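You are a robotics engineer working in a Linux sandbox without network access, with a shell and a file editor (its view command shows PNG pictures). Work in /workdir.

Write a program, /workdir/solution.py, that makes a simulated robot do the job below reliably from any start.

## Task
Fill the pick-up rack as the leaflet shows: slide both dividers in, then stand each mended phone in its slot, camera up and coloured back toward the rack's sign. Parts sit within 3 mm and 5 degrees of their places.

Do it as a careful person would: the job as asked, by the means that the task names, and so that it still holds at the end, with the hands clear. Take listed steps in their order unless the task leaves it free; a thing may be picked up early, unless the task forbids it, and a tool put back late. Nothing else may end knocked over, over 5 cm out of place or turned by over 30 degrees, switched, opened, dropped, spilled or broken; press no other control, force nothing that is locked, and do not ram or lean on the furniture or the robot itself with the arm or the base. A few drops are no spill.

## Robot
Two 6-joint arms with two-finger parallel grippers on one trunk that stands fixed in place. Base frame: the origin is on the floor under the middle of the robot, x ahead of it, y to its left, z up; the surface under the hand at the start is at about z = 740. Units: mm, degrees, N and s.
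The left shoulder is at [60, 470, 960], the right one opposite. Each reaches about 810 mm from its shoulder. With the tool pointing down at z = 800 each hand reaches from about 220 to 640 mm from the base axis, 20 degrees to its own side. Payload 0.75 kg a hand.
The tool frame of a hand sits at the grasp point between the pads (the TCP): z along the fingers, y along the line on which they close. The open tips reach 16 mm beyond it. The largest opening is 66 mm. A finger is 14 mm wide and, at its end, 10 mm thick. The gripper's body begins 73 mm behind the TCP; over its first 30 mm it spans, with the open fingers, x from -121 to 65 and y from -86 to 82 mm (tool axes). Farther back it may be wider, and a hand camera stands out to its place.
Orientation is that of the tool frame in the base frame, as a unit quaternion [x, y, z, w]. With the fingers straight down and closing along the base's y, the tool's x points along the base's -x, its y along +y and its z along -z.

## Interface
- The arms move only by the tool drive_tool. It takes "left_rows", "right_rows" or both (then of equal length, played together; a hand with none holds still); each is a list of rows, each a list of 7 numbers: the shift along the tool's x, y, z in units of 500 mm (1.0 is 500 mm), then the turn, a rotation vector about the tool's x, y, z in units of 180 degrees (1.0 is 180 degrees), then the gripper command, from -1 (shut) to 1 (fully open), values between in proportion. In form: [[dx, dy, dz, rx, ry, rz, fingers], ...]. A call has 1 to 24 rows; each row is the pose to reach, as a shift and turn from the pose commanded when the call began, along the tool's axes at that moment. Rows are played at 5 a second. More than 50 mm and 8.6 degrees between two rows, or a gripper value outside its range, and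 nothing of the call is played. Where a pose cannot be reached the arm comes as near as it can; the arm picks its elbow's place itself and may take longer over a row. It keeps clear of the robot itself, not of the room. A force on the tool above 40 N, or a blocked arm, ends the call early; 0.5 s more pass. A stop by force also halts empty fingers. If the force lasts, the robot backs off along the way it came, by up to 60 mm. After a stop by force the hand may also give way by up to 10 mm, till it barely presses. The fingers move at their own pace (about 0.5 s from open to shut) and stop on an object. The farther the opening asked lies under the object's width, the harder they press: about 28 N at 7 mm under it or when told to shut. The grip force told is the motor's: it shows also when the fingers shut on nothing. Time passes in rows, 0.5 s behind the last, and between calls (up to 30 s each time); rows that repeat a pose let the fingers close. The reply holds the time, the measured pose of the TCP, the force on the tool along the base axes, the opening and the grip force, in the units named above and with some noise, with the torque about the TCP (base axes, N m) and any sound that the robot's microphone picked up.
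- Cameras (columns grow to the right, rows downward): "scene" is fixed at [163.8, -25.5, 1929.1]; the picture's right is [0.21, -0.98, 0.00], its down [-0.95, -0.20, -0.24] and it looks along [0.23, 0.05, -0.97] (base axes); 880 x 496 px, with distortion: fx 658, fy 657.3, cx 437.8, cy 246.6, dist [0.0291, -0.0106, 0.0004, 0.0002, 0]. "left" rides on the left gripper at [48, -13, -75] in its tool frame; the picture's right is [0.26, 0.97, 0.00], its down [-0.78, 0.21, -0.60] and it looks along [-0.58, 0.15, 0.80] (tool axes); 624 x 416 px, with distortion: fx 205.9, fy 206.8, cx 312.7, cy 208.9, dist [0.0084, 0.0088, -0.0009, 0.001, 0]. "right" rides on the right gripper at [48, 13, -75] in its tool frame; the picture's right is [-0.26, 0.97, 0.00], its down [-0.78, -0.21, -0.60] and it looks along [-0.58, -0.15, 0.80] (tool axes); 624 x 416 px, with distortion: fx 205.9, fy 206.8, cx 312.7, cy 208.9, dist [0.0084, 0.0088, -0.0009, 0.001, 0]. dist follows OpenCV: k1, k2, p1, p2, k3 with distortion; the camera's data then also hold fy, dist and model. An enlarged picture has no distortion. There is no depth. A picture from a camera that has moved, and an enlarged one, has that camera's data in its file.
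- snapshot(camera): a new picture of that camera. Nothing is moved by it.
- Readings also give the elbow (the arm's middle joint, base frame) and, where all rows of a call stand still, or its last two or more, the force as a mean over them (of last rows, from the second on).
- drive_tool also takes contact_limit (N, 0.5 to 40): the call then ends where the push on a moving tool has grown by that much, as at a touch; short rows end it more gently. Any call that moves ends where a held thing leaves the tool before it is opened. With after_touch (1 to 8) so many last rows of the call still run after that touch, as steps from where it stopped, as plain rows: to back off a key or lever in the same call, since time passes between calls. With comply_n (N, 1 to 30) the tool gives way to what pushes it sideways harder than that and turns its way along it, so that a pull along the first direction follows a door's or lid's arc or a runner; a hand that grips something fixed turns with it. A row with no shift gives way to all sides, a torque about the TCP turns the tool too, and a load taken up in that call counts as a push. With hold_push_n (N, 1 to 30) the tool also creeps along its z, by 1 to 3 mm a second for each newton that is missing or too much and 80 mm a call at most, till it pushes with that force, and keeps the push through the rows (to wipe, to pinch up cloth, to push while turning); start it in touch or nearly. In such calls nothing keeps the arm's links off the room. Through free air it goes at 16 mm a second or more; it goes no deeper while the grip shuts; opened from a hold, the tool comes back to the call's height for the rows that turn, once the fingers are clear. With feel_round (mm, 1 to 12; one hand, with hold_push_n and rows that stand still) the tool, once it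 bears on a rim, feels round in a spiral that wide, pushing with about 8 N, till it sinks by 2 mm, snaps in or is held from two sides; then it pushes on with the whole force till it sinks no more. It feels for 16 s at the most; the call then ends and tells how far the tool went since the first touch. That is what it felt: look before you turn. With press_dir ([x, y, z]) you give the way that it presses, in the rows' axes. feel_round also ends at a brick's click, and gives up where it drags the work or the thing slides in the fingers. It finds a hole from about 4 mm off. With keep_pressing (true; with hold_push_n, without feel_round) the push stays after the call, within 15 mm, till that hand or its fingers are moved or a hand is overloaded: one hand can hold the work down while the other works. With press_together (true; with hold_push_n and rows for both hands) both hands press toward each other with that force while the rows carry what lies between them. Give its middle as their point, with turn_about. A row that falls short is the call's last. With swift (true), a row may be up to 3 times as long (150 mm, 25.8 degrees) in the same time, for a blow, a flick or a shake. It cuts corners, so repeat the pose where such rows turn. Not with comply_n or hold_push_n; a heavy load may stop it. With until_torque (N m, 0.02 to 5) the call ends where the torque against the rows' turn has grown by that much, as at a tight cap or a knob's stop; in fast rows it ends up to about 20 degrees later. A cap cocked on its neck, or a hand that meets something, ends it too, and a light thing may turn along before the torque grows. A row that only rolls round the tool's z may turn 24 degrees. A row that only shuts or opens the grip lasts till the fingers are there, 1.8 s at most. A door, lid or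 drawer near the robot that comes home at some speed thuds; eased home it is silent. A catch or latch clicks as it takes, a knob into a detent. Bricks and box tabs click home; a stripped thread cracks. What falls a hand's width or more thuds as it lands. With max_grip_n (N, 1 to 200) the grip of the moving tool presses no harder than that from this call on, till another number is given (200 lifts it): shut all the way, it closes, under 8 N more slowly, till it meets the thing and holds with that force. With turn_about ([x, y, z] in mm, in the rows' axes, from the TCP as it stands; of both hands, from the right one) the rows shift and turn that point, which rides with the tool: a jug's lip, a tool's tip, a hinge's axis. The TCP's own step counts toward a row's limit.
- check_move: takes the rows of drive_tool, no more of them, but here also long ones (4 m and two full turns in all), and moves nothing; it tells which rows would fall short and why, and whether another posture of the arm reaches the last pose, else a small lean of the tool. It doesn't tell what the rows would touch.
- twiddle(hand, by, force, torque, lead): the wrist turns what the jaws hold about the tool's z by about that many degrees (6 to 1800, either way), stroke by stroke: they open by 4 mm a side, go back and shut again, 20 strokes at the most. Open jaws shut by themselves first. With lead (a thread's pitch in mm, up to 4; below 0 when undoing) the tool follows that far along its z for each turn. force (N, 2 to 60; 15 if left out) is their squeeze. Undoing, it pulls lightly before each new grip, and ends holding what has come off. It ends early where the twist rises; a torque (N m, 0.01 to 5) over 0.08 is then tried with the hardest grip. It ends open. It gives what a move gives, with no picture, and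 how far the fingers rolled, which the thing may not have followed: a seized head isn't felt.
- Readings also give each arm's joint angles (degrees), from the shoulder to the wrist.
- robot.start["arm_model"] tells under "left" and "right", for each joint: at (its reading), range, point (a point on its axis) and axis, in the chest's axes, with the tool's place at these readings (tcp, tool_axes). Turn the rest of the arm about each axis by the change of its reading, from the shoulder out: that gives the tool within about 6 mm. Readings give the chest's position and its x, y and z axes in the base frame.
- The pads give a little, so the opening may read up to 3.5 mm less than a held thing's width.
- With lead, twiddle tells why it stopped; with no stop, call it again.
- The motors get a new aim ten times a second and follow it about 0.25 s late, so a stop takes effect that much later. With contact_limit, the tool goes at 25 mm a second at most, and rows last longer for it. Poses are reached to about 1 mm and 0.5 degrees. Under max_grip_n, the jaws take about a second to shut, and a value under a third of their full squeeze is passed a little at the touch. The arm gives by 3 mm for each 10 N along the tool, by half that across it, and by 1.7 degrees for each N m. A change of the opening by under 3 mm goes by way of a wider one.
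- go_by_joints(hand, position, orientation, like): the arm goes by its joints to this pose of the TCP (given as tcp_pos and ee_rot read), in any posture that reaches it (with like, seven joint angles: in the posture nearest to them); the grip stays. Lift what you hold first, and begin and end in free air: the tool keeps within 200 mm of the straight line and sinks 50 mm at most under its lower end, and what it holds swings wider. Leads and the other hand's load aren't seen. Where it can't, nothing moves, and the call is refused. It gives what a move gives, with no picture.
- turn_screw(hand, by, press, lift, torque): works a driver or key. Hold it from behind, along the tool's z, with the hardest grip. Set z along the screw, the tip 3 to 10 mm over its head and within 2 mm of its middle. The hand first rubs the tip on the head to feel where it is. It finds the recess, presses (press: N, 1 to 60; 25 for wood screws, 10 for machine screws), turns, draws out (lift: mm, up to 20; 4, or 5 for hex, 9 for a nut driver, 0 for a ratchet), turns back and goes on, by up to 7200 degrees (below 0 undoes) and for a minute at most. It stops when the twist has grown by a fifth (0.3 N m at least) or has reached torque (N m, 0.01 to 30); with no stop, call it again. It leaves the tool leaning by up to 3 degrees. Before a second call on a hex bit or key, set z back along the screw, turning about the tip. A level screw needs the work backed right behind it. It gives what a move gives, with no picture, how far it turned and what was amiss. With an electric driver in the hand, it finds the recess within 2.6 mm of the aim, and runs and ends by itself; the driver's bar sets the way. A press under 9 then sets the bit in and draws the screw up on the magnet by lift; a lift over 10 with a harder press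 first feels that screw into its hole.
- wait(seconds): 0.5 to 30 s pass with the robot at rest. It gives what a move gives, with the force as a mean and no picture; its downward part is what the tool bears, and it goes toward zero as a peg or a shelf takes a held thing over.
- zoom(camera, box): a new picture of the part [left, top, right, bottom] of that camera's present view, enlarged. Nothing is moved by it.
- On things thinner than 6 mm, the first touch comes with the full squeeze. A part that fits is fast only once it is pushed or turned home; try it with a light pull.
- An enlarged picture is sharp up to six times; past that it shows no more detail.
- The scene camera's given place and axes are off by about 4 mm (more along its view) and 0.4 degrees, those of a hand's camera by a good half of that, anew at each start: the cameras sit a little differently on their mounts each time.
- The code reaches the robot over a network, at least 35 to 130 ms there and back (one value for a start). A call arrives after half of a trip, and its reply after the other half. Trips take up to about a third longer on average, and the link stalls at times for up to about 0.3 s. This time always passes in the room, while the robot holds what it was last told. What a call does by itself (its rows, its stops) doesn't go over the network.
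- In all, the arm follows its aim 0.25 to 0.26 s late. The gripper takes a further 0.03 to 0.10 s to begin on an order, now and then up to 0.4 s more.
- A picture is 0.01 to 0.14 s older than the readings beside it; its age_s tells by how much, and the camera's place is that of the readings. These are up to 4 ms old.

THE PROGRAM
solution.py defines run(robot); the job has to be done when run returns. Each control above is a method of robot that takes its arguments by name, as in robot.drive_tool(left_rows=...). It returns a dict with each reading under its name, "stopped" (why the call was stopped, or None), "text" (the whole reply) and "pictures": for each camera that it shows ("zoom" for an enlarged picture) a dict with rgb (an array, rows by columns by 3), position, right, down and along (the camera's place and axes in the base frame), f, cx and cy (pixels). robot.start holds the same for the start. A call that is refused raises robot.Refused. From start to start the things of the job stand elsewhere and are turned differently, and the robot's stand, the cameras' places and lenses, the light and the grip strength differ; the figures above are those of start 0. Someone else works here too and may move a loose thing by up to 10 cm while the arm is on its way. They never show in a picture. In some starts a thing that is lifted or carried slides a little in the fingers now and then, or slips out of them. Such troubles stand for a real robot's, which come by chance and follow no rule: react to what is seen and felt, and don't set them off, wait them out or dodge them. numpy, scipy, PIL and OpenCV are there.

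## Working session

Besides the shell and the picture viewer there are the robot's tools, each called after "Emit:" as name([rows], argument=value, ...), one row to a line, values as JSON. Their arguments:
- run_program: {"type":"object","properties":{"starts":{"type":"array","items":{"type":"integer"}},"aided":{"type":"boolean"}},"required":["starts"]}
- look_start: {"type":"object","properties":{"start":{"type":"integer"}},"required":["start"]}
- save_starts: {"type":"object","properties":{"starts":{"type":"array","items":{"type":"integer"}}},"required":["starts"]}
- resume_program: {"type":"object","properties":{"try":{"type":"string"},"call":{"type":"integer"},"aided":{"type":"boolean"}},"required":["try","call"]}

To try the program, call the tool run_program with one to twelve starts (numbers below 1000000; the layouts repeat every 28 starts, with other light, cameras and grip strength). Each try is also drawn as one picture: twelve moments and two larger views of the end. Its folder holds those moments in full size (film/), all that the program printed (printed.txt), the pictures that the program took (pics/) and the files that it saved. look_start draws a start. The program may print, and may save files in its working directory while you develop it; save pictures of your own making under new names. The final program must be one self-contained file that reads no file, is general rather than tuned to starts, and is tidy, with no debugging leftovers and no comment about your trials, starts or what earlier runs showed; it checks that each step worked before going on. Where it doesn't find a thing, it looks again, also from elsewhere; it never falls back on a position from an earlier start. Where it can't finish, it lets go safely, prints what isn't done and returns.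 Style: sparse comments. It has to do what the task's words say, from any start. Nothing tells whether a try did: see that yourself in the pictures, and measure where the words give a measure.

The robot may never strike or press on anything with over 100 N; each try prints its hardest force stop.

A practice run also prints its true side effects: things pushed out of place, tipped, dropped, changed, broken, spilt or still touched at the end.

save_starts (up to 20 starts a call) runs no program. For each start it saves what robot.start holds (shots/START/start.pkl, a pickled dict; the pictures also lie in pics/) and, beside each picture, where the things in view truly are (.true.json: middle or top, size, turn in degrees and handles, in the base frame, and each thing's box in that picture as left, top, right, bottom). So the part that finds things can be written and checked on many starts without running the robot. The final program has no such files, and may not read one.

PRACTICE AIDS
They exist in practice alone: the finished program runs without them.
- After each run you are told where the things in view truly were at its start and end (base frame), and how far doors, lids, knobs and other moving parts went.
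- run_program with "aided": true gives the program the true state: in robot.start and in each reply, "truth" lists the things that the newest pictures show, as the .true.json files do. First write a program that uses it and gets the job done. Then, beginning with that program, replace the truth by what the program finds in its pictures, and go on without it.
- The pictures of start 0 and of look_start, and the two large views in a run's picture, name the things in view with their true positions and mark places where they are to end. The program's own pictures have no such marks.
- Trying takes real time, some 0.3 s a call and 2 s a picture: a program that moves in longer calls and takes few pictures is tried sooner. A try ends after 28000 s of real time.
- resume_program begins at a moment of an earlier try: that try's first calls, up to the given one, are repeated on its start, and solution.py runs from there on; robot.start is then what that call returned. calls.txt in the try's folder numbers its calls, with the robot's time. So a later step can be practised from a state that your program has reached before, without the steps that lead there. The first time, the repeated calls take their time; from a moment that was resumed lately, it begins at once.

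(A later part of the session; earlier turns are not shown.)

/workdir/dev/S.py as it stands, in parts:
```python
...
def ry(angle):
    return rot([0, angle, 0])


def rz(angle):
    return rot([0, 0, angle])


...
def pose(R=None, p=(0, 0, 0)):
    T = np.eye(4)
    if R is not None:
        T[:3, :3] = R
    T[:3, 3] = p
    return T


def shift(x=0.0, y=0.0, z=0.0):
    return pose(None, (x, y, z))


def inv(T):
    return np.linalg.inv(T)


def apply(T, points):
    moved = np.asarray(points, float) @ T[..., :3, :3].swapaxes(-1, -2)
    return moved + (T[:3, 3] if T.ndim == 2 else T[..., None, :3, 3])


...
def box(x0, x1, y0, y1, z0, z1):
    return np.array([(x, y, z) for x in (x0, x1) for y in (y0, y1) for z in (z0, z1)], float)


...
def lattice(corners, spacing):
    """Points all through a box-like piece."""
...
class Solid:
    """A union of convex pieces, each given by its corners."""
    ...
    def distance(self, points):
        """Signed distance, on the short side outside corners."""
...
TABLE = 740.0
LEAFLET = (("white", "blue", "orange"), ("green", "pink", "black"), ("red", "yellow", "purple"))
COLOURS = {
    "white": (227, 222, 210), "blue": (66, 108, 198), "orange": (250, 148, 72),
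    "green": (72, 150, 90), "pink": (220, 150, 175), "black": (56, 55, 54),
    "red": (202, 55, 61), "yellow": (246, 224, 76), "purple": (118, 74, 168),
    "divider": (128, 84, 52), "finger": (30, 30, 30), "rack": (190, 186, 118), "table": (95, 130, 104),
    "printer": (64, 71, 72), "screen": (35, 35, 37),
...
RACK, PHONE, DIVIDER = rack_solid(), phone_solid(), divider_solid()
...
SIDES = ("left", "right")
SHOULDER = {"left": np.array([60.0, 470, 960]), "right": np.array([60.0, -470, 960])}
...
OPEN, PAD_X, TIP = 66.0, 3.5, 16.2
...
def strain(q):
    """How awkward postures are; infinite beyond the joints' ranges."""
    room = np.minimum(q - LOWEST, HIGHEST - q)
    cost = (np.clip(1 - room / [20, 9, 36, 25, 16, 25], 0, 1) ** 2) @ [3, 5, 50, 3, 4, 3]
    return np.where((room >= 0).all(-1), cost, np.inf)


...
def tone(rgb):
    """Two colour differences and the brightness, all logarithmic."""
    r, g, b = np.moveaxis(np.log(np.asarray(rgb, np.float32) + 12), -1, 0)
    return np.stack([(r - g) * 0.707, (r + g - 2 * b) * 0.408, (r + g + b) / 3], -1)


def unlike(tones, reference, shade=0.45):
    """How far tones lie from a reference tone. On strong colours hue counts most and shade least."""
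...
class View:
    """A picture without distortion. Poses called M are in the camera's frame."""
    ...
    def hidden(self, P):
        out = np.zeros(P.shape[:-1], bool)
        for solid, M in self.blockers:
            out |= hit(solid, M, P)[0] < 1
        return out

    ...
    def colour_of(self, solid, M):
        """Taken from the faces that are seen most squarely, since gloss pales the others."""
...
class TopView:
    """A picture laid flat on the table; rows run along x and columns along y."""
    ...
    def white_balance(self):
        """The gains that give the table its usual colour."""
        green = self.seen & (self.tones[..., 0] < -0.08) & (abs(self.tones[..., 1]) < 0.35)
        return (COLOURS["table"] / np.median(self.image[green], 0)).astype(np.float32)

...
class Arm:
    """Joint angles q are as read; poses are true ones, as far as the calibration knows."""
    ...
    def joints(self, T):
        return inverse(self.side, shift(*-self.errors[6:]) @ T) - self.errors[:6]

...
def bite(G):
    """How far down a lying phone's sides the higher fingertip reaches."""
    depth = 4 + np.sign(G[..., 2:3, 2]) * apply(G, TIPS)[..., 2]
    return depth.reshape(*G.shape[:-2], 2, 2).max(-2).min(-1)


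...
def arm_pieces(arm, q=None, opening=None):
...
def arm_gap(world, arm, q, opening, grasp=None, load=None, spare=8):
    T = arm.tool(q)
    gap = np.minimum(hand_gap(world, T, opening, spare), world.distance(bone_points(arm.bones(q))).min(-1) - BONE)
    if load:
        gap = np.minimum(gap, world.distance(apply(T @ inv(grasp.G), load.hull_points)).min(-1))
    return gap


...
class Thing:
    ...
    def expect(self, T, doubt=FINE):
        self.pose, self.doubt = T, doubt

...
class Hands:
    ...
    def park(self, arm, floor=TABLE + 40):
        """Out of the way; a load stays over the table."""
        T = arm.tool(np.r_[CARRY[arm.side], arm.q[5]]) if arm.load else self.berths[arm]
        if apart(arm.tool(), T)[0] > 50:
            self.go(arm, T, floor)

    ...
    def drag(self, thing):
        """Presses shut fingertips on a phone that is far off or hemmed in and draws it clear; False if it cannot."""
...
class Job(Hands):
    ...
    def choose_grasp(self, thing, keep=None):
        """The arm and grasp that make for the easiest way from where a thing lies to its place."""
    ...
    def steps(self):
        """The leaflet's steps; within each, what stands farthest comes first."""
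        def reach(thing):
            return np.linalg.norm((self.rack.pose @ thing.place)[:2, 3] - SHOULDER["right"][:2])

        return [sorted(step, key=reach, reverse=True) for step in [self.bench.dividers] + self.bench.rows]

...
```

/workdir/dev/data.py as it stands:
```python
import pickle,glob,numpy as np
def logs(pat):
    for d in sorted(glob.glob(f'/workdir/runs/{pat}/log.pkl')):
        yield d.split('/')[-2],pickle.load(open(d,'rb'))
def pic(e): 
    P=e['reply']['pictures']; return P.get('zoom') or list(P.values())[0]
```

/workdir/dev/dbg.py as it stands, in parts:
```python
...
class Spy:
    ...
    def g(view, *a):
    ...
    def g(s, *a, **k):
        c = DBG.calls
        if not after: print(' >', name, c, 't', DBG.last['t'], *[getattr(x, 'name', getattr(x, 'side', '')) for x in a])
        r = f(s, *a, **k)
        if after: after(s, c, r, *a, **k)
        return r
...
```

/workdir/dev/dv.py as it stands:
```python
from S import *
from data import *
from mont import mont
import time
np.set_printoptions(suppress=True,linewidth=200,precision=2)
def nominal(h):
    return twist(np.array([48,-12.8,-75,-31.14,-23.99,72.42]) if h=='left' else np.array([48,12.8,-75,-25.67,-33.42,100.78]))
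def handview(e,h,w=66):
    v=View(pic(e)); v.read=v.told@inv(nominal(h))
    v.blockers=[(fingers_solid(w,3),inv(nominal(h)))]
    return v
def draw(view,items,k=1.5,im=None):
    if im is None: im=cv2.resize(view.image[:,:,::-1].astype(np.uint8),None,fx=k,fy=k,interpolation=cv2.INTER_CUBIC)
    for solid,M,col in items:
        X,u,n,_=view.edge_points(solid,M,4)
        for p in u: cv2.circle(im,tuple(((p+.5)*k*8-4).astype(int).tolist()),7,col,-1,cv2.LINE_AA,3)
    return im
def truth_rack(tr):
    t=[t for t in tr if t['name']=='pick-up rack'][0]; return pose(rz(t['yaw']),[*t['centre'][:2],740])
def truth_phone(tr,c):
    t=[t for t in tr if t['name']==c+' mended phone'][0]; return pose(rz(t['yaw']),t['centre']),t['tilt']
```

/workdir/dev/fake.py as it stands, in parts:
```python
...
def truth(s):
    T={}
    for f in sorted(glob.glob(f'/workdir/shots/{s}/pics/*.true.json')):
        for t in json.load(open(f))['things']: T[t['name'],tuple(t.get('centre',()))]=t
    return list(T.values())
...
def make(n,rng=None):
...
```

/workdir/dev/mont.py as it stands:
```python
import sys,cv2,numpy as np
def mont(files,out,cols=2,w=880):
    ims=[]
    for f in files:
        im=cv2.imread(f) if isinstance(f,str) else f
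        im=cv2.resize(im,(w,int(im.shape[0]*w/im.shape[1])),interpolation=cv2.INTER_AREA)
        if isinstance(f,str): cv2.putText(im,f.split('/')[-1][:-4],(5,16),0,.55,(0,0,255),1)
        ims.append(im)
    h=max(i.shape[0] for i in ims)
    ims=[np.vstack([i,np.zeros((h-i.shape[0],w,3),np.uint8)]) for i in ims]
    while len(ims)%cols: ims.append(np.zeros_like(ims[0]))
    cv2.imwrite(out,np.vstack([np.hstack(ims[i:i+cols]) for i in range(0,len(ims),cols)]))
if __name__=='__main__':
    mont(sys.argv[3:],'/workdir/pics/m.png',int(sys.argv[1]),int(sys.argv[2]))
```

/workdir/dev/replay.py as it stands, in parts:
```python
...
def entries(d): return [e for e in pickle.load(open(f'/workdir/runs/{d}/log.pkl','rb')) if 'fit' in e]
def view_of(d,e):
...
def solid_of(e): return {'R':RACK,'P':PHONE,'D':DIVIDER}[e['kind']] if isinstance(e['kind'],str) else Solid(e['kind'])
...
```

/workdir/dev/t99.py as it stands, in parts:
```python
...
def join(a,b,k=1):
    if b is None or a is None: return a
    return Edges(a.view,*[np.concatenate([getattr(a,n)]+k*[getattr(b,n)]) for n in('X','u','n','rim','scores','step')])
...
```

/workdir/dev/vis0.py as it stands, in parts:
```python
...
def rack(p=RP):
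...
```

```bash
cd /workdir/runs/028_start24; python3 ../../dev/mont.py 4 400 f015_c017.jpg f074_c073.jpg f195_c298.jpg f278_c399.jpg f052_c056.jpg f055_c058.jpg f006_c012.jpg f277_c398.jpg; cd ../../dev; cat > t110.py <<'EOF'
from replay import *
d='028_start24'
for e in entries(d):
    if e['n'] in (1,15,45,74,193,194,195,196,277,278,52,55,6):
        v=view_of(d,e); 
        if solid_of(e) is PHONE:
            c=v.colour_of(PHONE,e['fit'][0]); print(e['n'],e['camera'],'gain',np.round(e['gain'],2)*100,c,c/e['gain'],tone(c)*100,[ (k,round(float(unlike(tone(c),tone(COLOURS[k]))),1)) for k in ('pink','white','purple','orange')])
        else: print(e['n'],e['gain']*100)
print(tone(COLOURS['pink'])*100)
EOF
python3 t110.py
```

```text
1 [78.46 80.77 77.09]
6 scene gain [78. 81. 77.] [196.57 182.66 116.19] [250.55 226.15 150.73] [  4.88  36.9  515.5 ] [('pink', 6.2), ('white', 3.2), ('purple', 7.1), ('orange', 1.9)]
15 scene gain [78. 81. 77.] [196.57 164.99 178.2 ] [250.55 204.28 231.16] [ 11.61   0.83 525.48] [('pink', 1.2), ('white', 1.1), ('purple', 3.7), ('orange', 4.4)]
45 scene gain [78. 81. 77.] [196.57 164.97 178.37] [250.55 204.25 231.4 ] [ 11.62   0.74 525.51] [('pink', 1.2), ('white', 1.1), ('purple', 3.7), ('orange', 4.4)]
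52 left gain 100.0 [254.91 229.71 252.69] [254.91 229.71 252.69] [  7.01  -3.36 555.11] [('pink', 2.1), ('white', 1.0), ('purple', 3.2), ('orange', 5.6)]
55 left gain 100.0 [254.68 207.57 237.39] [254.68 207.57 237.39] [ 13.74  -2.46 549.89] [('pink', 1.2), ('white', 1.4), ('purple', 3.2), ('orange', 5.1)]
74 scene gain [78. 81. 77.] [196.57 164.77 178.07] [250.55 204.   231.  ] [ 11.7    0.83 525.42] [('pink', 1.2), ('white', 1.1), ('purple', 3.7), ('orange', 4.4)]
193 [78.46 80.77 77.09]
194 scene gain [78. 81. 77.] [ 65.62 150.47  79.78] [ 83.64 186.3  103.5 ] [-52.23  16.46 465.39] [('pink', 6.0), ('white', 5.6), ('purple', 8.8), ('orange', 13.2)]
195 scene gain [78. 81. 77.] [196.57 196.57 196.38] [250.55 243.37 254.75] [  0.     0.08 534.  ] [('pink', 3.3), ('white', 0.5), ('purple', 4.6), ('orange', 5.3)]
196 scene gain [78. 81. 77.] [196.57 196.57 196.44] [250.55 243.37 254.84] [  0.     0.05 534.01] [('pink', 3.3), ('white', 0.5), ('purple', 4.6), ('orange', 5.3)]
277 scene gain [78. 81. 77.] [ 72.08 162.64  86.93] [ 91.88 201.37 112.77] [-51.68  16.55 472.97] [('pink', 6.0), ('white', 5.5), ('purple', 8.7), ('orange', 13.1)]
278 scene gain [78. 81. 77.] [196.57 196.57 196.4 ] [250.55 243.37 254.78] [  0.     0.07 534.  ] [('pink', 3.3), ('white', 0.5), ('purple', 4.6), ('orange', 5.3)]
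[ 25.39   2.94 525.51]
```

View /workdir/pics/m.png

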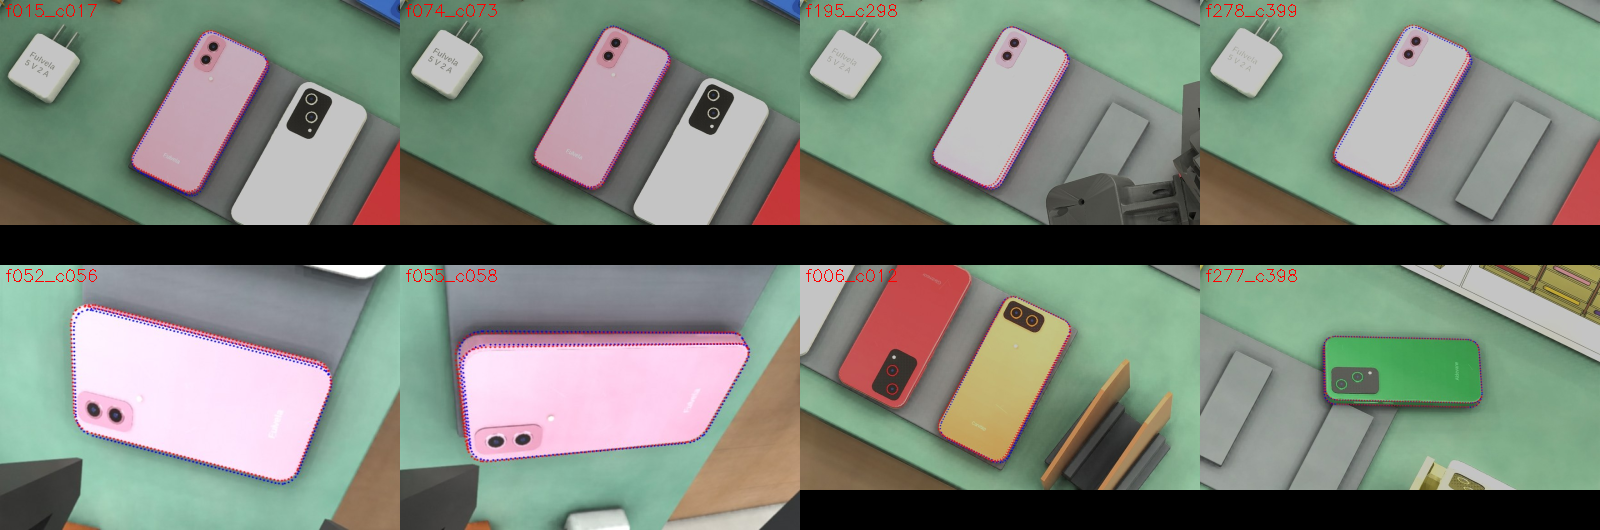

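```bash
cd /workdir/dev; cat > t111.py <<'EOF'
from dv import *
import json,glob,sys
for d in sys.argv[1:]:
    L=[l.split() for l in open(f'/workdir/runs/{d}/calls.txt')]
    calls=[l for l in L if l[-1]=='zoom']
    files=sorted(glob.glob(f"/workdir/runs/{d}/pics/*_zoom.json"),key=lambda f:int(f.split('/')[-1].split('_')[0]))
    out=[]
    for c,f in zip(calls[-len(files):],files):
        j=json.load(open(f))
        if j['position'][2]>1500 and j['f']<1500:
            j['rgb']=cv2.imread(f[:-5]+'.png')[:,:,::-1]
            top=TopView(View(j)); g=top.seen&(top.tones[...,0]<-0.08)&(abs(top.tones[...,1])<0.35)
            if g.sum()>8000: out.append('%s/%s:%s'%(c[0],c[1],','.join('%d'%v for v in np.median(top.image[g],0))))
    print(d,len(files),len(calls),' '.join(out[::max(1,len(out)//14)]))
EOF
head -3 ../runs/028_start24/calls.txt; python3 t111.py 028_start24 028_start14 028_start15 028_start16 028_start17 028_start20 028_start21 028_start22 028_start25
```

```text
1 1.0 s go_by_joints
2 4.7 s drive_tool
3 5.6 s go_by_joints
028_start24 1816 1816 5/10.4:121,160,134 438/564.2:122,162,136 613/735.8:122,162,136 749/897.1:122,163,137 937/1101.7:123,164,137 1082/1261.6:123,163,137 1420/1728.3:123,165,138 1570/1919.3:123,165,138 1671/2014.3:123,165,138 1815/2186.3:124,165,139 1956/2343.1:124,165,138 2053/2435.5:123,165,138 2217/2630.8:124,165,139 2335/2755.4:124,165,139 2452/2875.7:123,165,139
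028_start14 232 232 5/10.1:126,154,121 6/10.4:126,154,121 7/10.7:126,154,121 57/87.5:126,153,121 131/175.3:126,154,121 179/247.1:126,155,122 224/316.2:126,155,122 274/396.4:121,149,117 347/519.4:127,155,123 397/595.5:128,156,124 443/669.6:128,156,124 503/745.3:128,156,124 579/853.0:128,157,125
028_start15 261 261 5/10.6:108,148,122 6/10.9:108,148,122 7/11.2:108,148,122 58/85.9:108,148,122 90/120.0:108,148,122 166/203.2:108,148,123 253/319.8:108,148,123 334/440.4:109,149,123 407/546.7:109,149,124 463/624.6:110,149,124 508/692.5:111,150,125 575/782.0:111,151,126 622/855.1:112,151,127 676/939.1:112,151,127
028_start16 269 269 5/10.8:84,112,92 6/11.1:84,112,92 7/11.3:84,112,92 69/95.1:84,113,92 165/214.8:84,112,92 213/287.4:85,113,93 264/361.1:85,113,93 310/432.0:85,113,93 359/509.9:85,113,93 412/590.8:85,113,93 492/711.2:85,113,94 503/736.2:85,113,94 505/737.1:85,113,94 582/854.4:86,114,94 642/946.8:86,114,95
028_start17 255 255 5/9.9:102,136,115 6/10.2:102,136,115 7/10.5:102,136,115 56/89.9:102,136,115 82/125.6:102,136,114 158/211.9:100,134,113 209/300.7:101,135,113 255/373.3:103,137,115 303/452.7:102,137,115 380/562.1:103,137,115 431/633.7:103,137,116 499/732.3:103,137,116 559/806.1:103,137,116 633/917.4:103,137,116
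028_start20 418 418 5/10.1:99,128,104 308/442.6:100,129,106 647/936.7:101,129,107 660/944.7:101,129,107 673/953.0:101,129,107 686/960.7:101,129,107 701/969.2:101,129,107 714/976.4:101,129,107 727/983.6:101,129,107 740/991.2:101,129,107 753/998.9:101,129,107 768/1007.3:101,129,107 781/1015.0:101,129,107 794/1022.5:101,129,107 807/1030.0:101,129,107 820/1037.5:101,129,107
028_start21 279 279 5/10.1:104,140,118 6/10.4:104,140,118 7/10.8:104,140,118 54/79.5:104,140,118 152/215.2:102,139,117 200/286.7:105,142,119 258/367.8:105,142,119 269/385.4:105,142,119 279/391.8:105,142,119 379/524.2:105,142,119 460/646.8:105,142,120 542/757.1:105,143,120 604/844.9:106,143,121 677/960.4:106,142,121 739/1060.4:106,143,121 826/1204.9:106,143,121 837/1219.1:106,143,121 848/1233.7:106,143,121
028_start22 327 327 5/9.4:99,126,104 6/9.7:99,126,104 7/10.0:99,126,104 70/96.1:99,126,105 168/218.8:98,124,103 217/301.7:100,128,106 263/367.6:101,128,106 278/392.9:101,128,106 296/408.8:101,128,106 343/487.2:101,128,106 406/582.6:101,128,106 419/601.9:101,128,106 435/614.7:101,129,107 481/686.6:101,128,106 550/796.9:101,127,106 599/884.6:103,129,108 675/1006.0:103,129,108 698/1045.3:101,128,107 717/1076.3:103,129,108 720/1078.3:103,129,108 731/1094.9:103,129,108 734/1096.7:103,129,108 749/1123.9:103,130,108 752/1125.6:103,129,108
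028_start25 241 241 5/10.1:112,156,131 6/10.5:112,156,131 7/10.8:112,156,131 65/102.7:112,156,131 144/216.9:109,153,129 217/324.9:111,155,131 279/421.6:112,157,132 328/500.0:110,154,130 377/573.5:112,157,133 421/640.4:113,158,134 503/771.6:114,158,134 571/872.6:114,158,135 616/948.7:114,158,135
```

```bash
cd /workdir/dev; cat dv.py | head -40; cat > t112.py <<'EOF'
from fake import *
import os
rows=[]
for n in sorted(map(int,os.listdir('/workdir/shots'))):
    r=pickle.load(open(f'/workdir/shots/{n}/start.pkl','rb')); tr=truth(n)
    v=View(r['pictures']['scene']); g=TopView(v).white_balance(); v=View(r['pictures']['scene'],g)
    arms=[Arm(s,r) for s in SIDES]; v.blockers=[(Solid(arm_pieces(a)),inv(v.T)) for a in arms]
    for c in sum(LEAFLET,()):
        try: P,tilt=truth_phone(tr,c)
        except IndexError: continue
        M=inv(v.T)@P
        if v.hidden(apply(M,lattice(box(-40,40,-70,70,0,0),20))).mean()>0.3: continue
        col=v.colour_of(PHONE,M); far={k:float(unlike(tone(col),tone(COLOURS[k]))) for k in sum(LEAFLET,())}
        o=min((k for k in far if k!=c),key=far.get)
        rows.append((far[o]-far[c],n,c,col.round(),round(255*float(g.min())),round(far[c],1),o,round(far[o],1)))
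rows.sort(key=lambda r:r[0])
print(len(rows))
for r in rows[:25]: print(r[1:])
EOF
python3 t112.py
```

```text
from S import *
from data import *
from mont import mont
import time
np.set_printoptions(suppress=True,linewidth=200,precision=2)
def nominal(h):
    return twist(np.array([48,-12.8,-75,-31.14,-23.99,72.42]) if h=='left' else np.array([48,12.8,-75,-25.67,-33.42,100.78]))
def handview(e,h,w=66):
    v=View(pic(e)); v.read=v.told@inv(nominal(h))
    v.blockers=[(fingers_solid(w,3),inv(nominal(h)))]
    return v
def draw(view,items,k=1.5,im=None):
    if im is None: im=cv2.resize(view.image[:,:,::-1].astype(np.uint8),None,fx=k,fy=k,interpolation=cv2.INTER_CUBIC)
    for solid,M,col in items:
        X,u,n,_=view.edge_points(solid,M,4)
        for p in u: cv2.circle(im,tuple(((p+.5)*k*8-4).astype(int).tolist()),7,col,-1,cv2.LINE_AA,3)
    return im
def truth_rack(tr):
    t=[t for t in tr if t['name']=='pick-up rack'][0]; return pose(rz(t['yaw']),[*t['centre'][:2],740])
def truth_phone(tr,c):
    t=[t for t in tr if t['name']==c+' mended phone'][0]; return pose(rz(t['yaw']),t['centre']),t['tilt']
591
(177, 'purple', array([112., 106., 125.], dtype=float32), 228, 2.6, 'white', 1.7)
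(151, 'orange', array([185., 148.,  80.], dtype=float32), 186, 1.0, 'yellow', 1.1)
(142, 'orange', array([206., 155.,  76.], dtype=float32), 206, 0.8, 'yellow', 1.1)
(114, 'black', array([75., 78., 71.], dtype=float32), 239, 0.8, 'white', 1.2)
(14, 'orange', array([190., 156., 102.], dtype=float32), 190, 1.3, 'yellow', 1.6)
(88, 'black', array([75., 79., 75.], dtype=float32), 248, 0.9, 'white', 1.2)
(32, 'black', array([74., 77., 72.], dtype=float32), 217, 0.8, 'white', 1.2)
(168, 'orange', array([203., 158.,  93.], dtype=float32), 203, 1.0, 'yellow', 1.4)
(123, 'black', array([70., 69., 64.], dtype=float32), 235, 0.6, 'white', 1.2)
(151, 'black', array([68., 71., 68.], dtype=float32), 186, 0.7, 'white', 1.3)
(144, 'orange', array([190., 138.,  73.], dtype=float32), 191, 0.7, 'yellow', 1.3)
(153, 'orange', array([193., 145.,  89.], dtype=float32), 193, 0.9, 'yellow', 1.6)
(14, 'yellow', array([190., 190., 117.], dtype=float32), 190, 1.5, 'orange', 2.3)
(0, 'orange', array([212., 153.,  83.], dtype=float32), 212, 0.6, 'yellow', 1.4)
(28, 'black', array([67., 69., 67.], dtype=float32), 259, 0.5, 'white', 1.3)
(142, 'yellow', array([206., 206., 126.], dtype=float32), 206, 1.5, 'orange', 2.3)
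(171, 'black', array([65., 68., 65.], dtype=float32), 284, 0.6, 'white', 1.4)
(0, 'black', array([58., 62., 57.], dtype=float32), 212, 0.6, 'white', 1.5)
(69, 'orange', array([200., 146.,  91.], dtype=float32), 207, 0.8, 'yellow', 1.7)
(36, 'red', array([178.,  91.,  89.], dtype=float32), 178, 1.2, 'pink', 2.1)
(88, 'orange', array([230., 165.,  97.], dtype=float32), 248, 0.7, 'yellow', 1.6)
(24, 'orange', array([203., 131.,  57.], dtype=float32), 203, 0.4, 'yellow', 1.4)
(114, 'orange', array([235., 167.,  97.], dtype=float32), 239, 0.6, 'yellow', 1.6)
(35, 'orange', array([221., 155.,  88.], dtype=float32), 233, 0.6, 'yellow', 1.6)
(151, 'yellow', array([185., 186., 101.], dtype=float32), 186, 1.2, 'orange', 2.2)
```

```bash
cd /workdir/dev; cat > t113.py <<'EOF'
from fake import *
import os
have=sorted(map(int,os.listdir('/workdir/shots')))
for L in range(26):
    T={}
    for n in have:
        if n%28==L:
            for t in truth(n):
                if 'centre' in t: T.setdefault((t['name'],round(t['centre'][0]/20),round(t['centre'][1]/20)) if t['name']=='rack divider' else t['name'],t)
    r=T['pick-up rack']; c=np.array(r['centre'][:2]); s=T.get('divider stand')
    off=[(k[:3],*map(int,t['centre']),int(t['yaw']),int(min(np.hypot(t['centre'][0]-60,abs(t['centre'][1])-470),999))) for k,t in T.items() if isinstance(k,str) and 'mended' in k and (t['centre'][2]<753 or np.hypot(t['centre'][0]-60,abs(t['centre'][1])-470)>680)]
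    j,_=make(L); f=[(int(p[:,0].min()),int(p[:,1].min()),int(p[:,1].max())) for p in j.bench.fixtures if len(p)==6]
    print(L,'rack',c,r['yaw'],int(np.linalg.norm(c-[60,-470])),'stand',s and (s['centre'][:2],s['yaw'],int(np.hypot(s['centre'][0]-60,s['centre'][1]+470))),'edge',j.bench.edge,'leaf',f,'\n     ',off)
EOF
python3 t113.py
```

```text
0 rack [ 576. -218.] 83.0 574 stand ([355.0, -68.0], -76.0, 498) edge [ 245. -365.] leaf [(668, -153, 299)] 
      [('bla', 679, 368, 751, -83, 627), ('pur', 591, 7, 755, -88, 704)]
1 rack [ 518. -257.] -64.0 505 stand ([329.0, -99.0], -59.0, 458) edge [ 242.5 -417.5] leaf [(632, -210, 214)] 
      [('pur', 586, -30, 755, -93, 685)]
2 rack [ 407. -388.] -33.0 356 stand ([337.0, -214.0], -93.0, 377) edge [ 235. -520.] leaf [(674, -385, 60), (710, 452, 647)] 
      [('bla', 682, 216, 750, -88, 671), ('pur', 631, -375, 744, 14, 578)]
3 rack [ 512. -281.] 171.0 489 stand ([324.0, -105.0], -113.0, 450) edge [ 240. -370.] leaf [(680, -273, 175)] 
      [('bla', 503, 413, 746, -90, 446), ('pur', 485, -115, 744, -22, 553)]
4 rack [ 542. -399.] 24.0 487 stand ([399.0, -127.0], -113.0, 482) edge [ 255.  -507.5] leaf [(725, -357, 82), (729, 472, 655)] 
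      [('ora', 321, -305, 744, 15, 308), ('gre', 619, -56, 755, -94, 695), ('bla', 708, 237, 751, -80, 688), ('yel', 623, 33, 755, -94, 712)]
5 rack [ 471. -333.] -56.0 433 stand ([342.0, -99.0], -115.0, 466) edge [ 247.5 -485. ] leaf [(660, -236, 229)] 
      []
6 rack [ 593. -415.] -92.0 535 stand ([382.0, -188.0], -86.0, 428) edge [ 247.5 -572.5] leaf [(726, -373, 75), (730, 412, 647)] 
      [('pur', 373, -462, 744, 100, 313)]
7 rack [ 530. -202.] -5.0 541 stand ([329.0, -54.0], -102.0, 495) edge [ 245. -425.] leaf [(702, -297, 145)] 
      [('blu', 617, 212, 751, -85, 613)]
8 rack [ 591. -259.] 59.0 571 stand ([371.0, -75.0], -88.0, 502) edge [ 240.  -427.5] leaf [(730, -312, 130)] 
      [('pin', 352, 322, 752, 99, 327), ('bla', 563, 343, 752, 77, 518), ('red', 338, -241, 744, -83, 360)]
9 rack [ 391. -397.] -41.0 338 stand ([357.0, -181.0], -78.0, 414) edge [ 252.5 -575. ] leaf [(724, -355, 95), (732, 407, 647)] 
      [('bla', 607, 197, 750, 81, 611), ('pur', 618, -423, 744, 171, 559)]
10 rack [ 494. -357.] -24.0 448 stand ([340.0, -186.0], -105.0, 398) edge [ 247.5 -475. ] leaf [(701, -235, 210)] 
      [('gre', 566, -3, 755, -103, 688), ('pur', 620, -159, 746, 144, 640)]
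11 rack [ 561. -438.] -16.0 502 stand ([388.0, -219.0], -83.0, 413) edge [ 290.  -522.5] leaf [(725, -250, 205)] 
      [('blu', 631, 30, 755, 75, 720), ('bla', 649, 118, 755, 75, 686), ('yel', 613, -58, 755, -104, 689)]
12 rack [ 385. -297.] 177.0 368 stand ([379.0, -117.0], -90.0, 475) edge [ 247.5 -485. ] leaf [(730, -302, 140)] 
      [('gre', 622, -363, 744, -171, 572)]
13 rack [ 439. -276.] 0.0 425 stand ([330.0, -152.0], -105.0, 417) edge [ 252.5 -472.5] leaf [(708, -332, 115)] 
      [('pur', 627, -153, 751, -99, 649)]
14 rack [ 554. -267.] -114.0 534 stand ([340.0, -113.0], -56.0, 453) edge [ 242.5 -420. ] leaf [(700, -230, 207)] 
      [('pur', 606, -38, 755, -78, 696)]
15 rack [ 580. -327.] -82.0 539 stand ([398.0, -114.0], -83.0, 490) edge [ 240.  -467.5] leaf [(707, -295, 153)] 
      [('ora', 353, -313, 744, 8, 332), ('pur', 615, -104, 752, -98, 664)]
16 rack [ 398. -357.] -60.0 356 stand ([331.0, -147.0], -106.0, 421) edge [ 247.5 -545. ] leaf [(694, -320, 143), (725, 456, 550)] 
      [('yel', 582, 32, 755, -94, 681), ('pur', 641, -177, 751, -2, 650)]
17 rack [ 575. -188.] 131.0 587 stand ([343.0, -55.0], -118.0, 502) edge [ 245.  -377.5] leaf [(713, -165, 280)] 
      [('bla', 626, 401, 751, -103, 570), ('pur', 574, 10, 755, -86, 689)]
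18 rack [ 542. -222.] 150.0 542 stand ([343.0, 12.0], -87.0, 558) edge [ 232.5 -375. ] leaf [(685, -250, 167)] 
      [('pur', 607, 24, 755, -83, 705)]
19 rack [ 445. -370.] 163.0 397 stand ([424.0, -157.0], -123.0, 480) edge [ 247.5 -552.5] leaf [(700, -340, 122), (725, 448, 542)] 
      [('bla', 590, 254, 746, 87, 572), ('yel', 609, 17, 755, -93, 711)]
20 rack [ 450. -246.] -170.0 449 stand ([371.0, -113.0], -93.0, 473) edge [ 297.5 -377.5] leaf [(762, -240, 213)] 
      [('bla', 618, 398, 751, 109, 562), ('pur', 667, -160, 744, -135, 681)]
21 rack [ 524. -339.] 7.0 482 stand ([324.0, -138.0], -77.0, 424) edge [ 240.  -482.5] leaf [(710, -232, 207)] 
      [('whi', 347, 116, 752, 88, 455), ('gre', 562, 8, 755, -103, 682), ('bla', 633, 304, 751, -99, 596), ('red', 476, -200, 744, 104, 495)]
22 rack [ 385. -225.] 102.0 407 stand ([317.0, -15.0], -94.0, 522) edge [ 247.5 -377.5] leaf [(694, -271, 185)] 
      [('gre', 556, -246, 744, -172, 544)]
23 rack [ 632. -257.] 108.0 610 stand ([383.0, -41.0], -86.0, 537) edge [ 302.5 -422.5] leaf [(782, -277, 165)] 
      [('ora', 410, -185, 744, -157, 451), ('pin', 365, 349, 752, -78, 328)]
24 rack [ 480. -302.] -92.0 452 stand ([320.0, -112.0], -101.0, 442) edge [ 247.5 -472.5] leaf [(705, -310, 138)] 
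      [('gre', 627, -126, 750, 25, 663), ('pur', 351, -311, 744, 165, 331)]
25 rack [ 550. -342.] -45.0 506 stand ([357.0, -155.0], -92.0, 432) edge [ 245. -520.] leaf [(700, -265, 175), (714, 459, 655)] 
      [('pin', 344, 246, 751, -82, 361), ('pur', 322, -353, 744, -17, 286)]
```

```bash
cd /workdir/dev; grep -l ' > drag' ../runs/*/dbg.txt | tr '\n' ' '; cat > t114.py <<'EOF'
from fake import *
import sys
def fill(j,n):
    for t in sum(j.steps(),[])[:n]:
        if t.pose is not None: t.expect(j.rack.pose@t.place); t.seat=t.place
for n,c,P in (20,'purple',None),(24,'green',None),(24,'green',pose(rz(20),(640,-165,745))),(16,'purple',None),(10,'purple',None),(13,'purple',None),(15,'purple',None):
  for k in 0,2,5,8:
    j,r=make(n); t=[p for p in j.bench.phones if p.colour==c][0]; T=t.pose if P is None else P
    for a in j.arms: j.park(a,860)
    fill(j,k); t.seat=None; t.expect(T)
    arm,g=j.choose_grasp(t)
    print(n,c,k,'grasp',arm and (arm.side,round(g.cost,1),round(float(bite(g.G)),1),arm.joints(T@g.G).round()),'drag',j.drag(t))
EOF
python3 t114.py
```

```text
../runs/021_start30/dbg.txt ../runs/021_start38/dbg.txt ../runs/021_start39/dbg.txt ../runs/026_start28/dbg.txt ../runs/026_start39/dbg.txt ../runs/027_start67/dbg.txt ../runs/028_start16/dbg.txt ../runs/028_start19/dbg.txt ../runs/028_start20/dbg.txt ../runs/028_start24/dbg.txt 20 purple 0 grasp None drag False
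20 purple 2 grasp None drag False
20 purple 5 grasp None drag False
20 purple 8 grasp None drag False
24 green 0 grasp None drag False
24 green 2 grasp None drag False
24 green 5 grasp None drag False
24 green 8 grasp None drag False
24 green 0 grasp None drag False
24 green 2 grasp None drag False
24 green 5 grasp None drag False
24 green 8 grasp None drag False
16 purple 0 grasp None drag True
16 purple 2 grasp None drag True
16 purple 5 grasp None drag True
16 purple 8 grasp None drag True
10 purple 0 grasp ('right', np.float64(3.4), 6.9, array([ 27.,  57.,  57.,   8.,  47., -32.])) drag True
10 purple 2 grasp ('right', np.float64(3.4), 6.9, array([ 27.,  57.,  57.,   8.,  47., -32.])) drag True
10 purple 5 grasp ('right', np.float64(3.4), 6.9, array([ 27.,  57.,  57.,   8.,  47., -32.])) drag True
10 purple 8 grasp ('right', np.float64(3.4), 6.9, array([ 27.,  57.,  57.,   8.,  47., -32.])) drag True
13 purple 0 grasp ('right', np.float64(5.2), 7.0, array([ 33.,  65.,  43., -18.,  51.,  51.])) drag False
13 purple 2 grasp ('right', np.float64(5.2), 7.0, array([ 33.,  65.,  43., -18.,  51.,  51.])) drag False
13 purple 5 grasp ('right', np.float64(1.2), 10.7, array([ 35.,  65.,  43., -22.,  55.,  54.])) drag False
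13 purple 8 grasp ('right', np.float64(1.2), 10.7, array([ 35.,  65.,  43., -22.,  55.,  54.])) drag False
15 purple 0 grasp ('right', np.float64(6.7), 6.5, array([ 41.,  62.,  52., -37.,  43.,  72.])) drag False
15 purple 2 grasp ('right', np.float64(8.7), 6.6, array([ 43.,  61.,  60., -58.,  39.,  93.])) drag False
15 purple 5 grasp ('right', np.float64(8.7), 6.6, array([ 43.,  61.,  60., -58.,  39.,  93.])) drag False
15 purple 8 grasp ('right', np.float64(4.9), 12.1, array([ 44.,  64.,  54., -56.,  44.,  88.])) drag False
```

```bash
cd /workdir/dev; for d in 028_start16 028_start19 027_start67 026_start39; do f=../runs/$d/dbg.txt; for n in $(grep -n ' > drag' $f | cut -d: -f1 | head -3); do echo "== $d $n"; sed -n "$n,$((n+14))p" $f | cut -c1-190; done; done | head -120; ls x*.py; cat x7.py
```

```text
== 028_start16 791
 > drag 495 t 718.5 purple phone
    go c495-496 right at [ 636.6 -174.5  820.1] q [27. 50. 62. -1. 37.  1.] off [ 0.9 -1.1  0.6  0.2  0.3 -0.4] w 0.0
  f415 c497 right purple phone q 0.91 n 195 col 0.2 plain 0.99 end 3.12 d [ 1.3 -2.2 -0.5 -0.3  0.2 -0.2] 
    line c498 right off [ 2.1 -2.5 -1.2 -0.1  0.3 -0.2] F [0.6 1.4 5.7] w 0.0
    line c500 right off [ 1.2 -4.1  0.9  0.4  0.1  0.4] F [-4.6 -2.8 -8.9] w 0.0
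 > search 500 t 729.7 purple phone
    go c500-502 right at [  60. -795. 1030.] q [-90.  -7. 103.  -1.  82.   1.] off [-0.   2.8 -2.1 -0.  -0.3 -0.1] w 0.0
  f416 c504 scene purple phone q 0.81 n 188 col 0.8 plain 0.99 end -2.19 d [  1.8  -4.7  -4.6   0.7 -10.3  -0.1] 
 > pick 504 t 736.1 purple phone
    go c505-507 right at [ 594.8 -227.9  836.2] q [21. 50. 54. 12. 67. -8.] off [-1.9  0.6  1.1 -0.3  0.1 -0.2] w 66.2
  f417 c508 right purple phone q 0.87 n 150 col 0.5 plain 0.98 end 2.56 d [-2.   3.4 -7.6  0.3  1.2  0.1] 
    line c509 right off [ 0.6 -2.  -0.1  0.1  0.1  0.1] F [-19.2  -8.5   4.8] w 66.2
  f418 c510 right purple phone q 0.87 n 147 col 0.6 plain 0.96 end 2.83 d [ 0.3  0.3  0.2 -0.1 -1.2 -0.1] 
    line c511 right off [ 0.4  0.1  1.2 -0.1  0.2  0.1] F [-26.2 -11.1   4.3] w 66.2
    line c512 right off [-0.8  0.  -1.6  0.1 -0.4 -0. ] F [-12.7  -6.    4.6] w 66.2
== 028_start19 805
 > drag 529 t 807.5 black phone
    go c529-530 left at [581.2 250.9 816. ] q [-23.  46.  67.   2.  59.  -1.] off [-0.5 -0.   0.1 -0.1  0.4 -0.3] w 0.3
  f346 c531 left black phone q 0.66 n 95 col 0.2 plain 0.76 end 2.69 d [ 1.4 -0.   6.3  0.1 -0.3 -0.3] 
  f347 c531 left black phone q 0.67 n 93 col 0.3 plain 0.76 end 2.82 d [ 1.8 -0.   6.3 -0.3 -0.  -0.4] 
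  f348 c531 left black phone q 0.67 n 94 col 0.2 plain 0.76 end 2.67 d [ 1.3 -0.1  6.9  0.  -0.2 -0.4] 
    line c532 left off [1.9 0.5 0.5 0.  0.3 0. ] F [ 4.6 -2.   5.1] w 0.3
    line c534 left off [ 1.5 -7.9 -1.1  0.2  0.1  0.6] F [-3.9  1.5 -9.1] w 0.3
 > search 534 t 816.9 black phone
    go c534-535 left at [ 289.8  699.8 1030. ] q [ 44.  -6. 104.   2.  84.   0.] off [ 1.8 -1.3  0.7  0.1 -0.1  0.2] w 0.3
  f349 c537 scene black phone q 0.53 n 179 col 0.3 plain 0.95 end 2.36 d [-0.4 -1.7  1.4  2.8  9.7 -4.9] 
  f350 c537 scene black phone q 0.49 n 180 col 0.5 plain 0.95 end 2.46 d [-2.  -5.8  1.5  5.2  5.7 -0.6] 
  f351 c537 scene black phone q 0.69 n 182 col 0.9 plain 0.95 end 2.35 d [ 4.3  9.6 -4.1  1.2  4.3 -7.3] 
  f352 c538 scene black phone q 0.56 n 129 col 0.7 plain 0.03 end 0.10 d [-1.2  1.4 -1.9 21.6 -2.9  4.8] 
  f353 c538 scene black phone q 0.10 n 127 col 2.8 plain 0.04 end -0.41 d [-0.1  3.  -8.2 14.2 -2.2  3.3] 
  f354 c539 scene black phone q 0.13 n 192 col 2.1 plain 0.91 end 2.39 d [ 6.7  3.6  7.8  0.5 -1.2  1.6] 
== 027_start67 1045
 > drag 674 t 1042.4 yellow phone
    go c674-675 right at [610.3 -55.9 823.7] q [37. 56. 54. -2. 31.  2.] off [-1.  -1.6  0.1 -0.1 -0.   0.1] w 0.0
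  f472 c676 right yellow phone q 0.91 n 138 col 0.2 plain 0.98 end 3.57 d [-0.6 -1.  -0.5 -0.5 -0.2  0. ] err [ 0.2  5.6 -3.1] yaw 0.9 (tilt 0/0)
    line c677 right off [ 0.9  2.1 -0.  -0.4  0.4  0.3] F [4.  2.5 5.3] w 0.0
  MOVED c678 yellow mended phone [613.0, -58.0, 755.0] -104.0 -> [598.0, -70.0, 756.0] -102.0 tilt 16
    line c679 right off [-0.8  1.5 -1.3 -0.4 -0.1 -0.5] F [16.8 13.3 -8.2] w 0.0
 > search 679 t 1054.2 yellow phone
    go c679-681 right at [ 289.8 -699.8 1030. ] q [-44.  -6. 104.  -3.  85.   4.] off [ 2.3 -1.2  5.1  0.9  1.   0.3] w 0.0
  f473 c683 scene yellow phone q 0.88 n 206 col 1.1 plain 1.00 end -3.20 d [ 0.  -2.  -3.6  0.8  1.3 -1.2] err [-0.   4.7 -3.6] yaw -179.2 (tilt 1/0)
 > pick 683 t 1060.7 yellow phone
    go c684-686 right at [501.9 -45.4 810.6] q [ 57.  55.  61. -55.  59.  97.] off [-4.8  2.7 -3.5 -0.4 -0.   0.3] w 65.9
  f474 c687 right yellow phone q 0.85 n 122 col 0.3 plain 0.99 end 3.45 d [-0.1  1.3 -0.1  0.8  1.3  0.1] err [ 0.7  4.4 -2.1] yaw 0.9 (tilt 0/0)
    line c688 right off [-2.9  1.  -1.1 -0.   0.   0.2] F [-14.8 -17.8   6.4] w 65.9
  f475 c689 right yellow phone q 0.86 n 115 col 0.6 plain 0.99 end 3.36 d [-0.2  0.3 -0.3  0.1  0.1 -0.1] err [ 1.   4.5 -2.3] yaw 0.8 (tilt 0/0)
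    line c690 right off [-3.1  1.8 -0.5 -0.5 -0.3  0.4] F [-2.2 -1.   4.6] w 65.9
== 026_start39 989
 > drag 641 t 996.7 yellow phone
    go c641-642 right at [610.8 -59.5 824.4] q [37. 55. 55. -2. 31.  2.] off [-0.5 -2.8 -0.2  0.1 -0.  -0.3] w 0.0
  f448 c643 right yellow phone q 0.91 n 142 col 1.1 plain 0.99 end 3.57 d [-1.2 -0.7 -1.1 -0.2 -0.1  0. ] err [ 1.2  2.6 -3. ] yaw 0.4 (tilt 0/0)
    line c644 right off [ 1.7  1.   0.4 -0.   0.2  0.2] F [-19.1 -14.6   6.2] w 0.0
  MOVED c645 yellow mended phone [613.0, -58.0, 755.0] -104.0 -> [603.0, -59.0, 755.0] -103.0 tilt 0
    line c646 right off [ 3.7  8.1  2.9 -0.5  0.5 -0.2] F [10.   7.7 -8. ] w 0.0
 > search 646 t 1008.4 yellow phone
    go c646-648 right at [ 289.8 -699.8 1030. ] q [-44.  -6. 103.  -2.  85.   3.] off [-0.8  0.2  0.4  0.1  0.1  0. ] w 0.0
  f449 c650 scene yellow phone q 0.90 n 208 col 1.2 plain 1.00 end -3.26 d [-0.2 -2.8 -1.5  0.9  1.  -0. ] err [ 0.7  3.2 -1.5] yaw -179.0 (tilt 1/0)
 > pick 650 t 1015.3 yellow phone
    go c651-653 right at [507.2 -36.8 811.9] q [ 57.  56.  58. -54.  58. 100.] off [ 1.4  1.5  0.2  0.   0.2 -0. ] w 66.2
  f450 c654 right yellow phone q 0.83 n 119 col 0.6 plain 1.00 end 3.47 d [ 1.5  2.1 -0.3  1.1  0.6 -0.3] err [ 2.5  1.2 -2.3] yaw 0.7 (tilt 0/0)
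    line c655 right off [ 2.6 -1.1 -0.5  0.   0.2 -0.3] F [-14.3 -18.9   6.7] w 66.2
  f451 c656 right yellow phone q 0.84 n 111 col 0.5 plain 1.00 end 0.00 d [ 0.2  0.5 -0.5  0.1 -0.1 -0. ] err [ 3.   1.  -2.8] yaw 0.7 (tilt 1/0)
    line c657 right off [-0.  -0.5 -1.6 -0.1 -0.1  0.1] F [-15.9 -20.4   6.7] w 66.2
x1.py
x2.py
x3.py
x4.py
x5.py
x6.py
x7.py


def experiment(robot):
    j = Job(robot)
    j.prepare()
    for arm in j.right, j.left:
        j.persist(j.calibrate_on_best, arm)
    j.bench.survey()
    goal = j.handier_pose()
    if goal is not None:
        R0 = j.rack.pose
        print('goal', goal[:3, 3], heading(goal), 'from', R0[:3, 3], heading(R0))
        j.draw_rack_near(goal)
        print('now', j.rack.pose[:3, 3], heading(j.rack.pose))
    far = sorted([t for t in j.bench.phones if t.pose is not None], key=lambda t: -min(np.linalg.norm(t.pose[:3, 3] - s) for s in SHOULDER.values()))
    for t in far[:2] + [min(far, key=lambda t: t.pose[2, 3])]:
        for k in range(2):
            try:
                P = t.pose; j.drag(t); j.search(t); print(t.name, P[:3, 3], round(heading(P)), '->', t.pose[:3, 3], round(heading(t.pose)))
            except Trouble as e:
                print('trouble', e); j.recover()
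```

```bash
cd /workdir/dev; cat > t115.py <<'EOF'
from fake import *
import sys
def fill(j,n):
    for t in sum(j.steps(),[])[:n]:
        if t.pose is not None: t.expect(j.rack.pose@t.place); t.seat=t.place
for n,c,P in (20,'purple',None),(24,'green',None),(24,'green',pose(rz(20),(640,-165,745))):
  for k in 0,8:
    j,r=make(n); thing=t=[p for p in j.bench.phones if p.colour==c][0]; T=t.pose if P is None else P
    fill(j,k); t.seat=None; t.expect(T); arm=j.right
    world, out = j.bench.world(but=[thing], floor=TABLE - 30), thing.pose[:3, 3] - SHOULDER[arm.side]
    bearing, start = np.degrees(np.arctan2(out[1], out[0])), thing.pose
    angles=np.arange(-90,91,15)
    P=np.array([pose(p=-40 * rz(bearing + a)[:, 0]) for a in angles])@start
    print(n,c,k,'bearing',round(bearing),'gap now',world.distance(apply(start,thing.hull_points)).min().round(),'after',world.distance(apply(P,thing.hull_points)).min(1).round())
    for y in -45,0,45:
        for yaw in -60,-30,0,30,60:
          for flip in 0,180:
            tilts=np.arange(10,61,10)
            T=np.array([pose(rz(bearing+yaw) @ ry(180 - tilt)@rz(flip), apply(start, [0, y, 0]) + [0, 0, 4]) for tilt in tilts])@ shift(-PAD_X - 4, 0, -TIP)
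            q=arm.joints(np.array([T,shift(z=30)@T])); s=strain(q).max(0); g=arm_gap(world,arm,q,0).min(0)
            ok=[(int(a),int(b),int(c_)) for a,b,c_ in zip(tilts,s.clip(0,999),g) if b<999]
            if ok: print('   y',y,'yaw',yaw,'flip',flip,ok)
EOF
python3 t115.py
```

```text
20 purple 0 bearing 27 gap now 30.0 after [30. 30. 30. 25. 17. 10. 11.  6. 12. 21. 30. 30. 26.]
   y -45 yaw -30 flip 0 [(30, 20, 0), (40, 2, -6), (50, 0, -18), (60, 0, -19)]
   y -45 yaw -30 flip 180 [(30, 9, -2), (40, 0, -14), (50, 0, -18), (60, 0, -27)]
   y -45 yaw 0 flip 0 [(30, 2, -8), (40, 2, -15), (60, 7, -20)]
   y -45 yaw 0 flip 180 [(40, 5, -18), (60, 4, -27)]
   y -45 yaw 30 flip 0 [(30, 10, -6), (40, 0, -15), (50, 0, -21), (60, 0, -32)]
   y -45 yaw 30 flip 180 [(30, 3, -19), (40, 0, -17), (50, 0, -22), (60, 0, -44)]
   y 0 yaw -30 flip 0 [(40, 5, -10), (50, 0, -12), (60, 0, -16)]
   y 0 yaw -30 flip 180 [(30, 18, -13), (40, 1, -13), (50, 0, -15), (60, 1, -27)]
   y 0 yaw 0 flip 0 [(30, 10, -6), (40, 1, -14)]
   y 0 yaw 30 flip 0 [(40, 5, -9), (50, 0, -20), (60, 0, -37)]
   y 0 yaw 30 flip 180 [(30, 18, -12), (40, 1, -14), (50, 0, -30), (60, 1, -40)]
   y 45 yaw -30 flip 0 [(40, 14, -3), (50, 2, -10), (60, 1, -13)]
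   y 45 yaw -30 flip 180 [(40, 6, -21), (50, 1, -21), (60, 1, -27)]
   y 45 yaw 0 flip 0 [(40, 2, -3)]
   y 45 yaw 30 flip 0 [(50, 8, -9), (60, 4, -9)]
   y 45 yaw 30 flip 180 [(50, 6, -9), (60, 5, -27)]Traceback (most recent call last):
  File "/workdir/dev/t115.py", line 10, in <module>
    world, out = j.bench.world(but=[thing], floor=TABLE - 30), thing.pose[:3, 3] - SHOULDER[arm.side]
                                                               ~~~~~~~~~~~~~~~~~~^~~~~~~~~~~~~~~~~~~~
ValueError: operands could not be broadcast together with shapes (3,4) (3,) 
```

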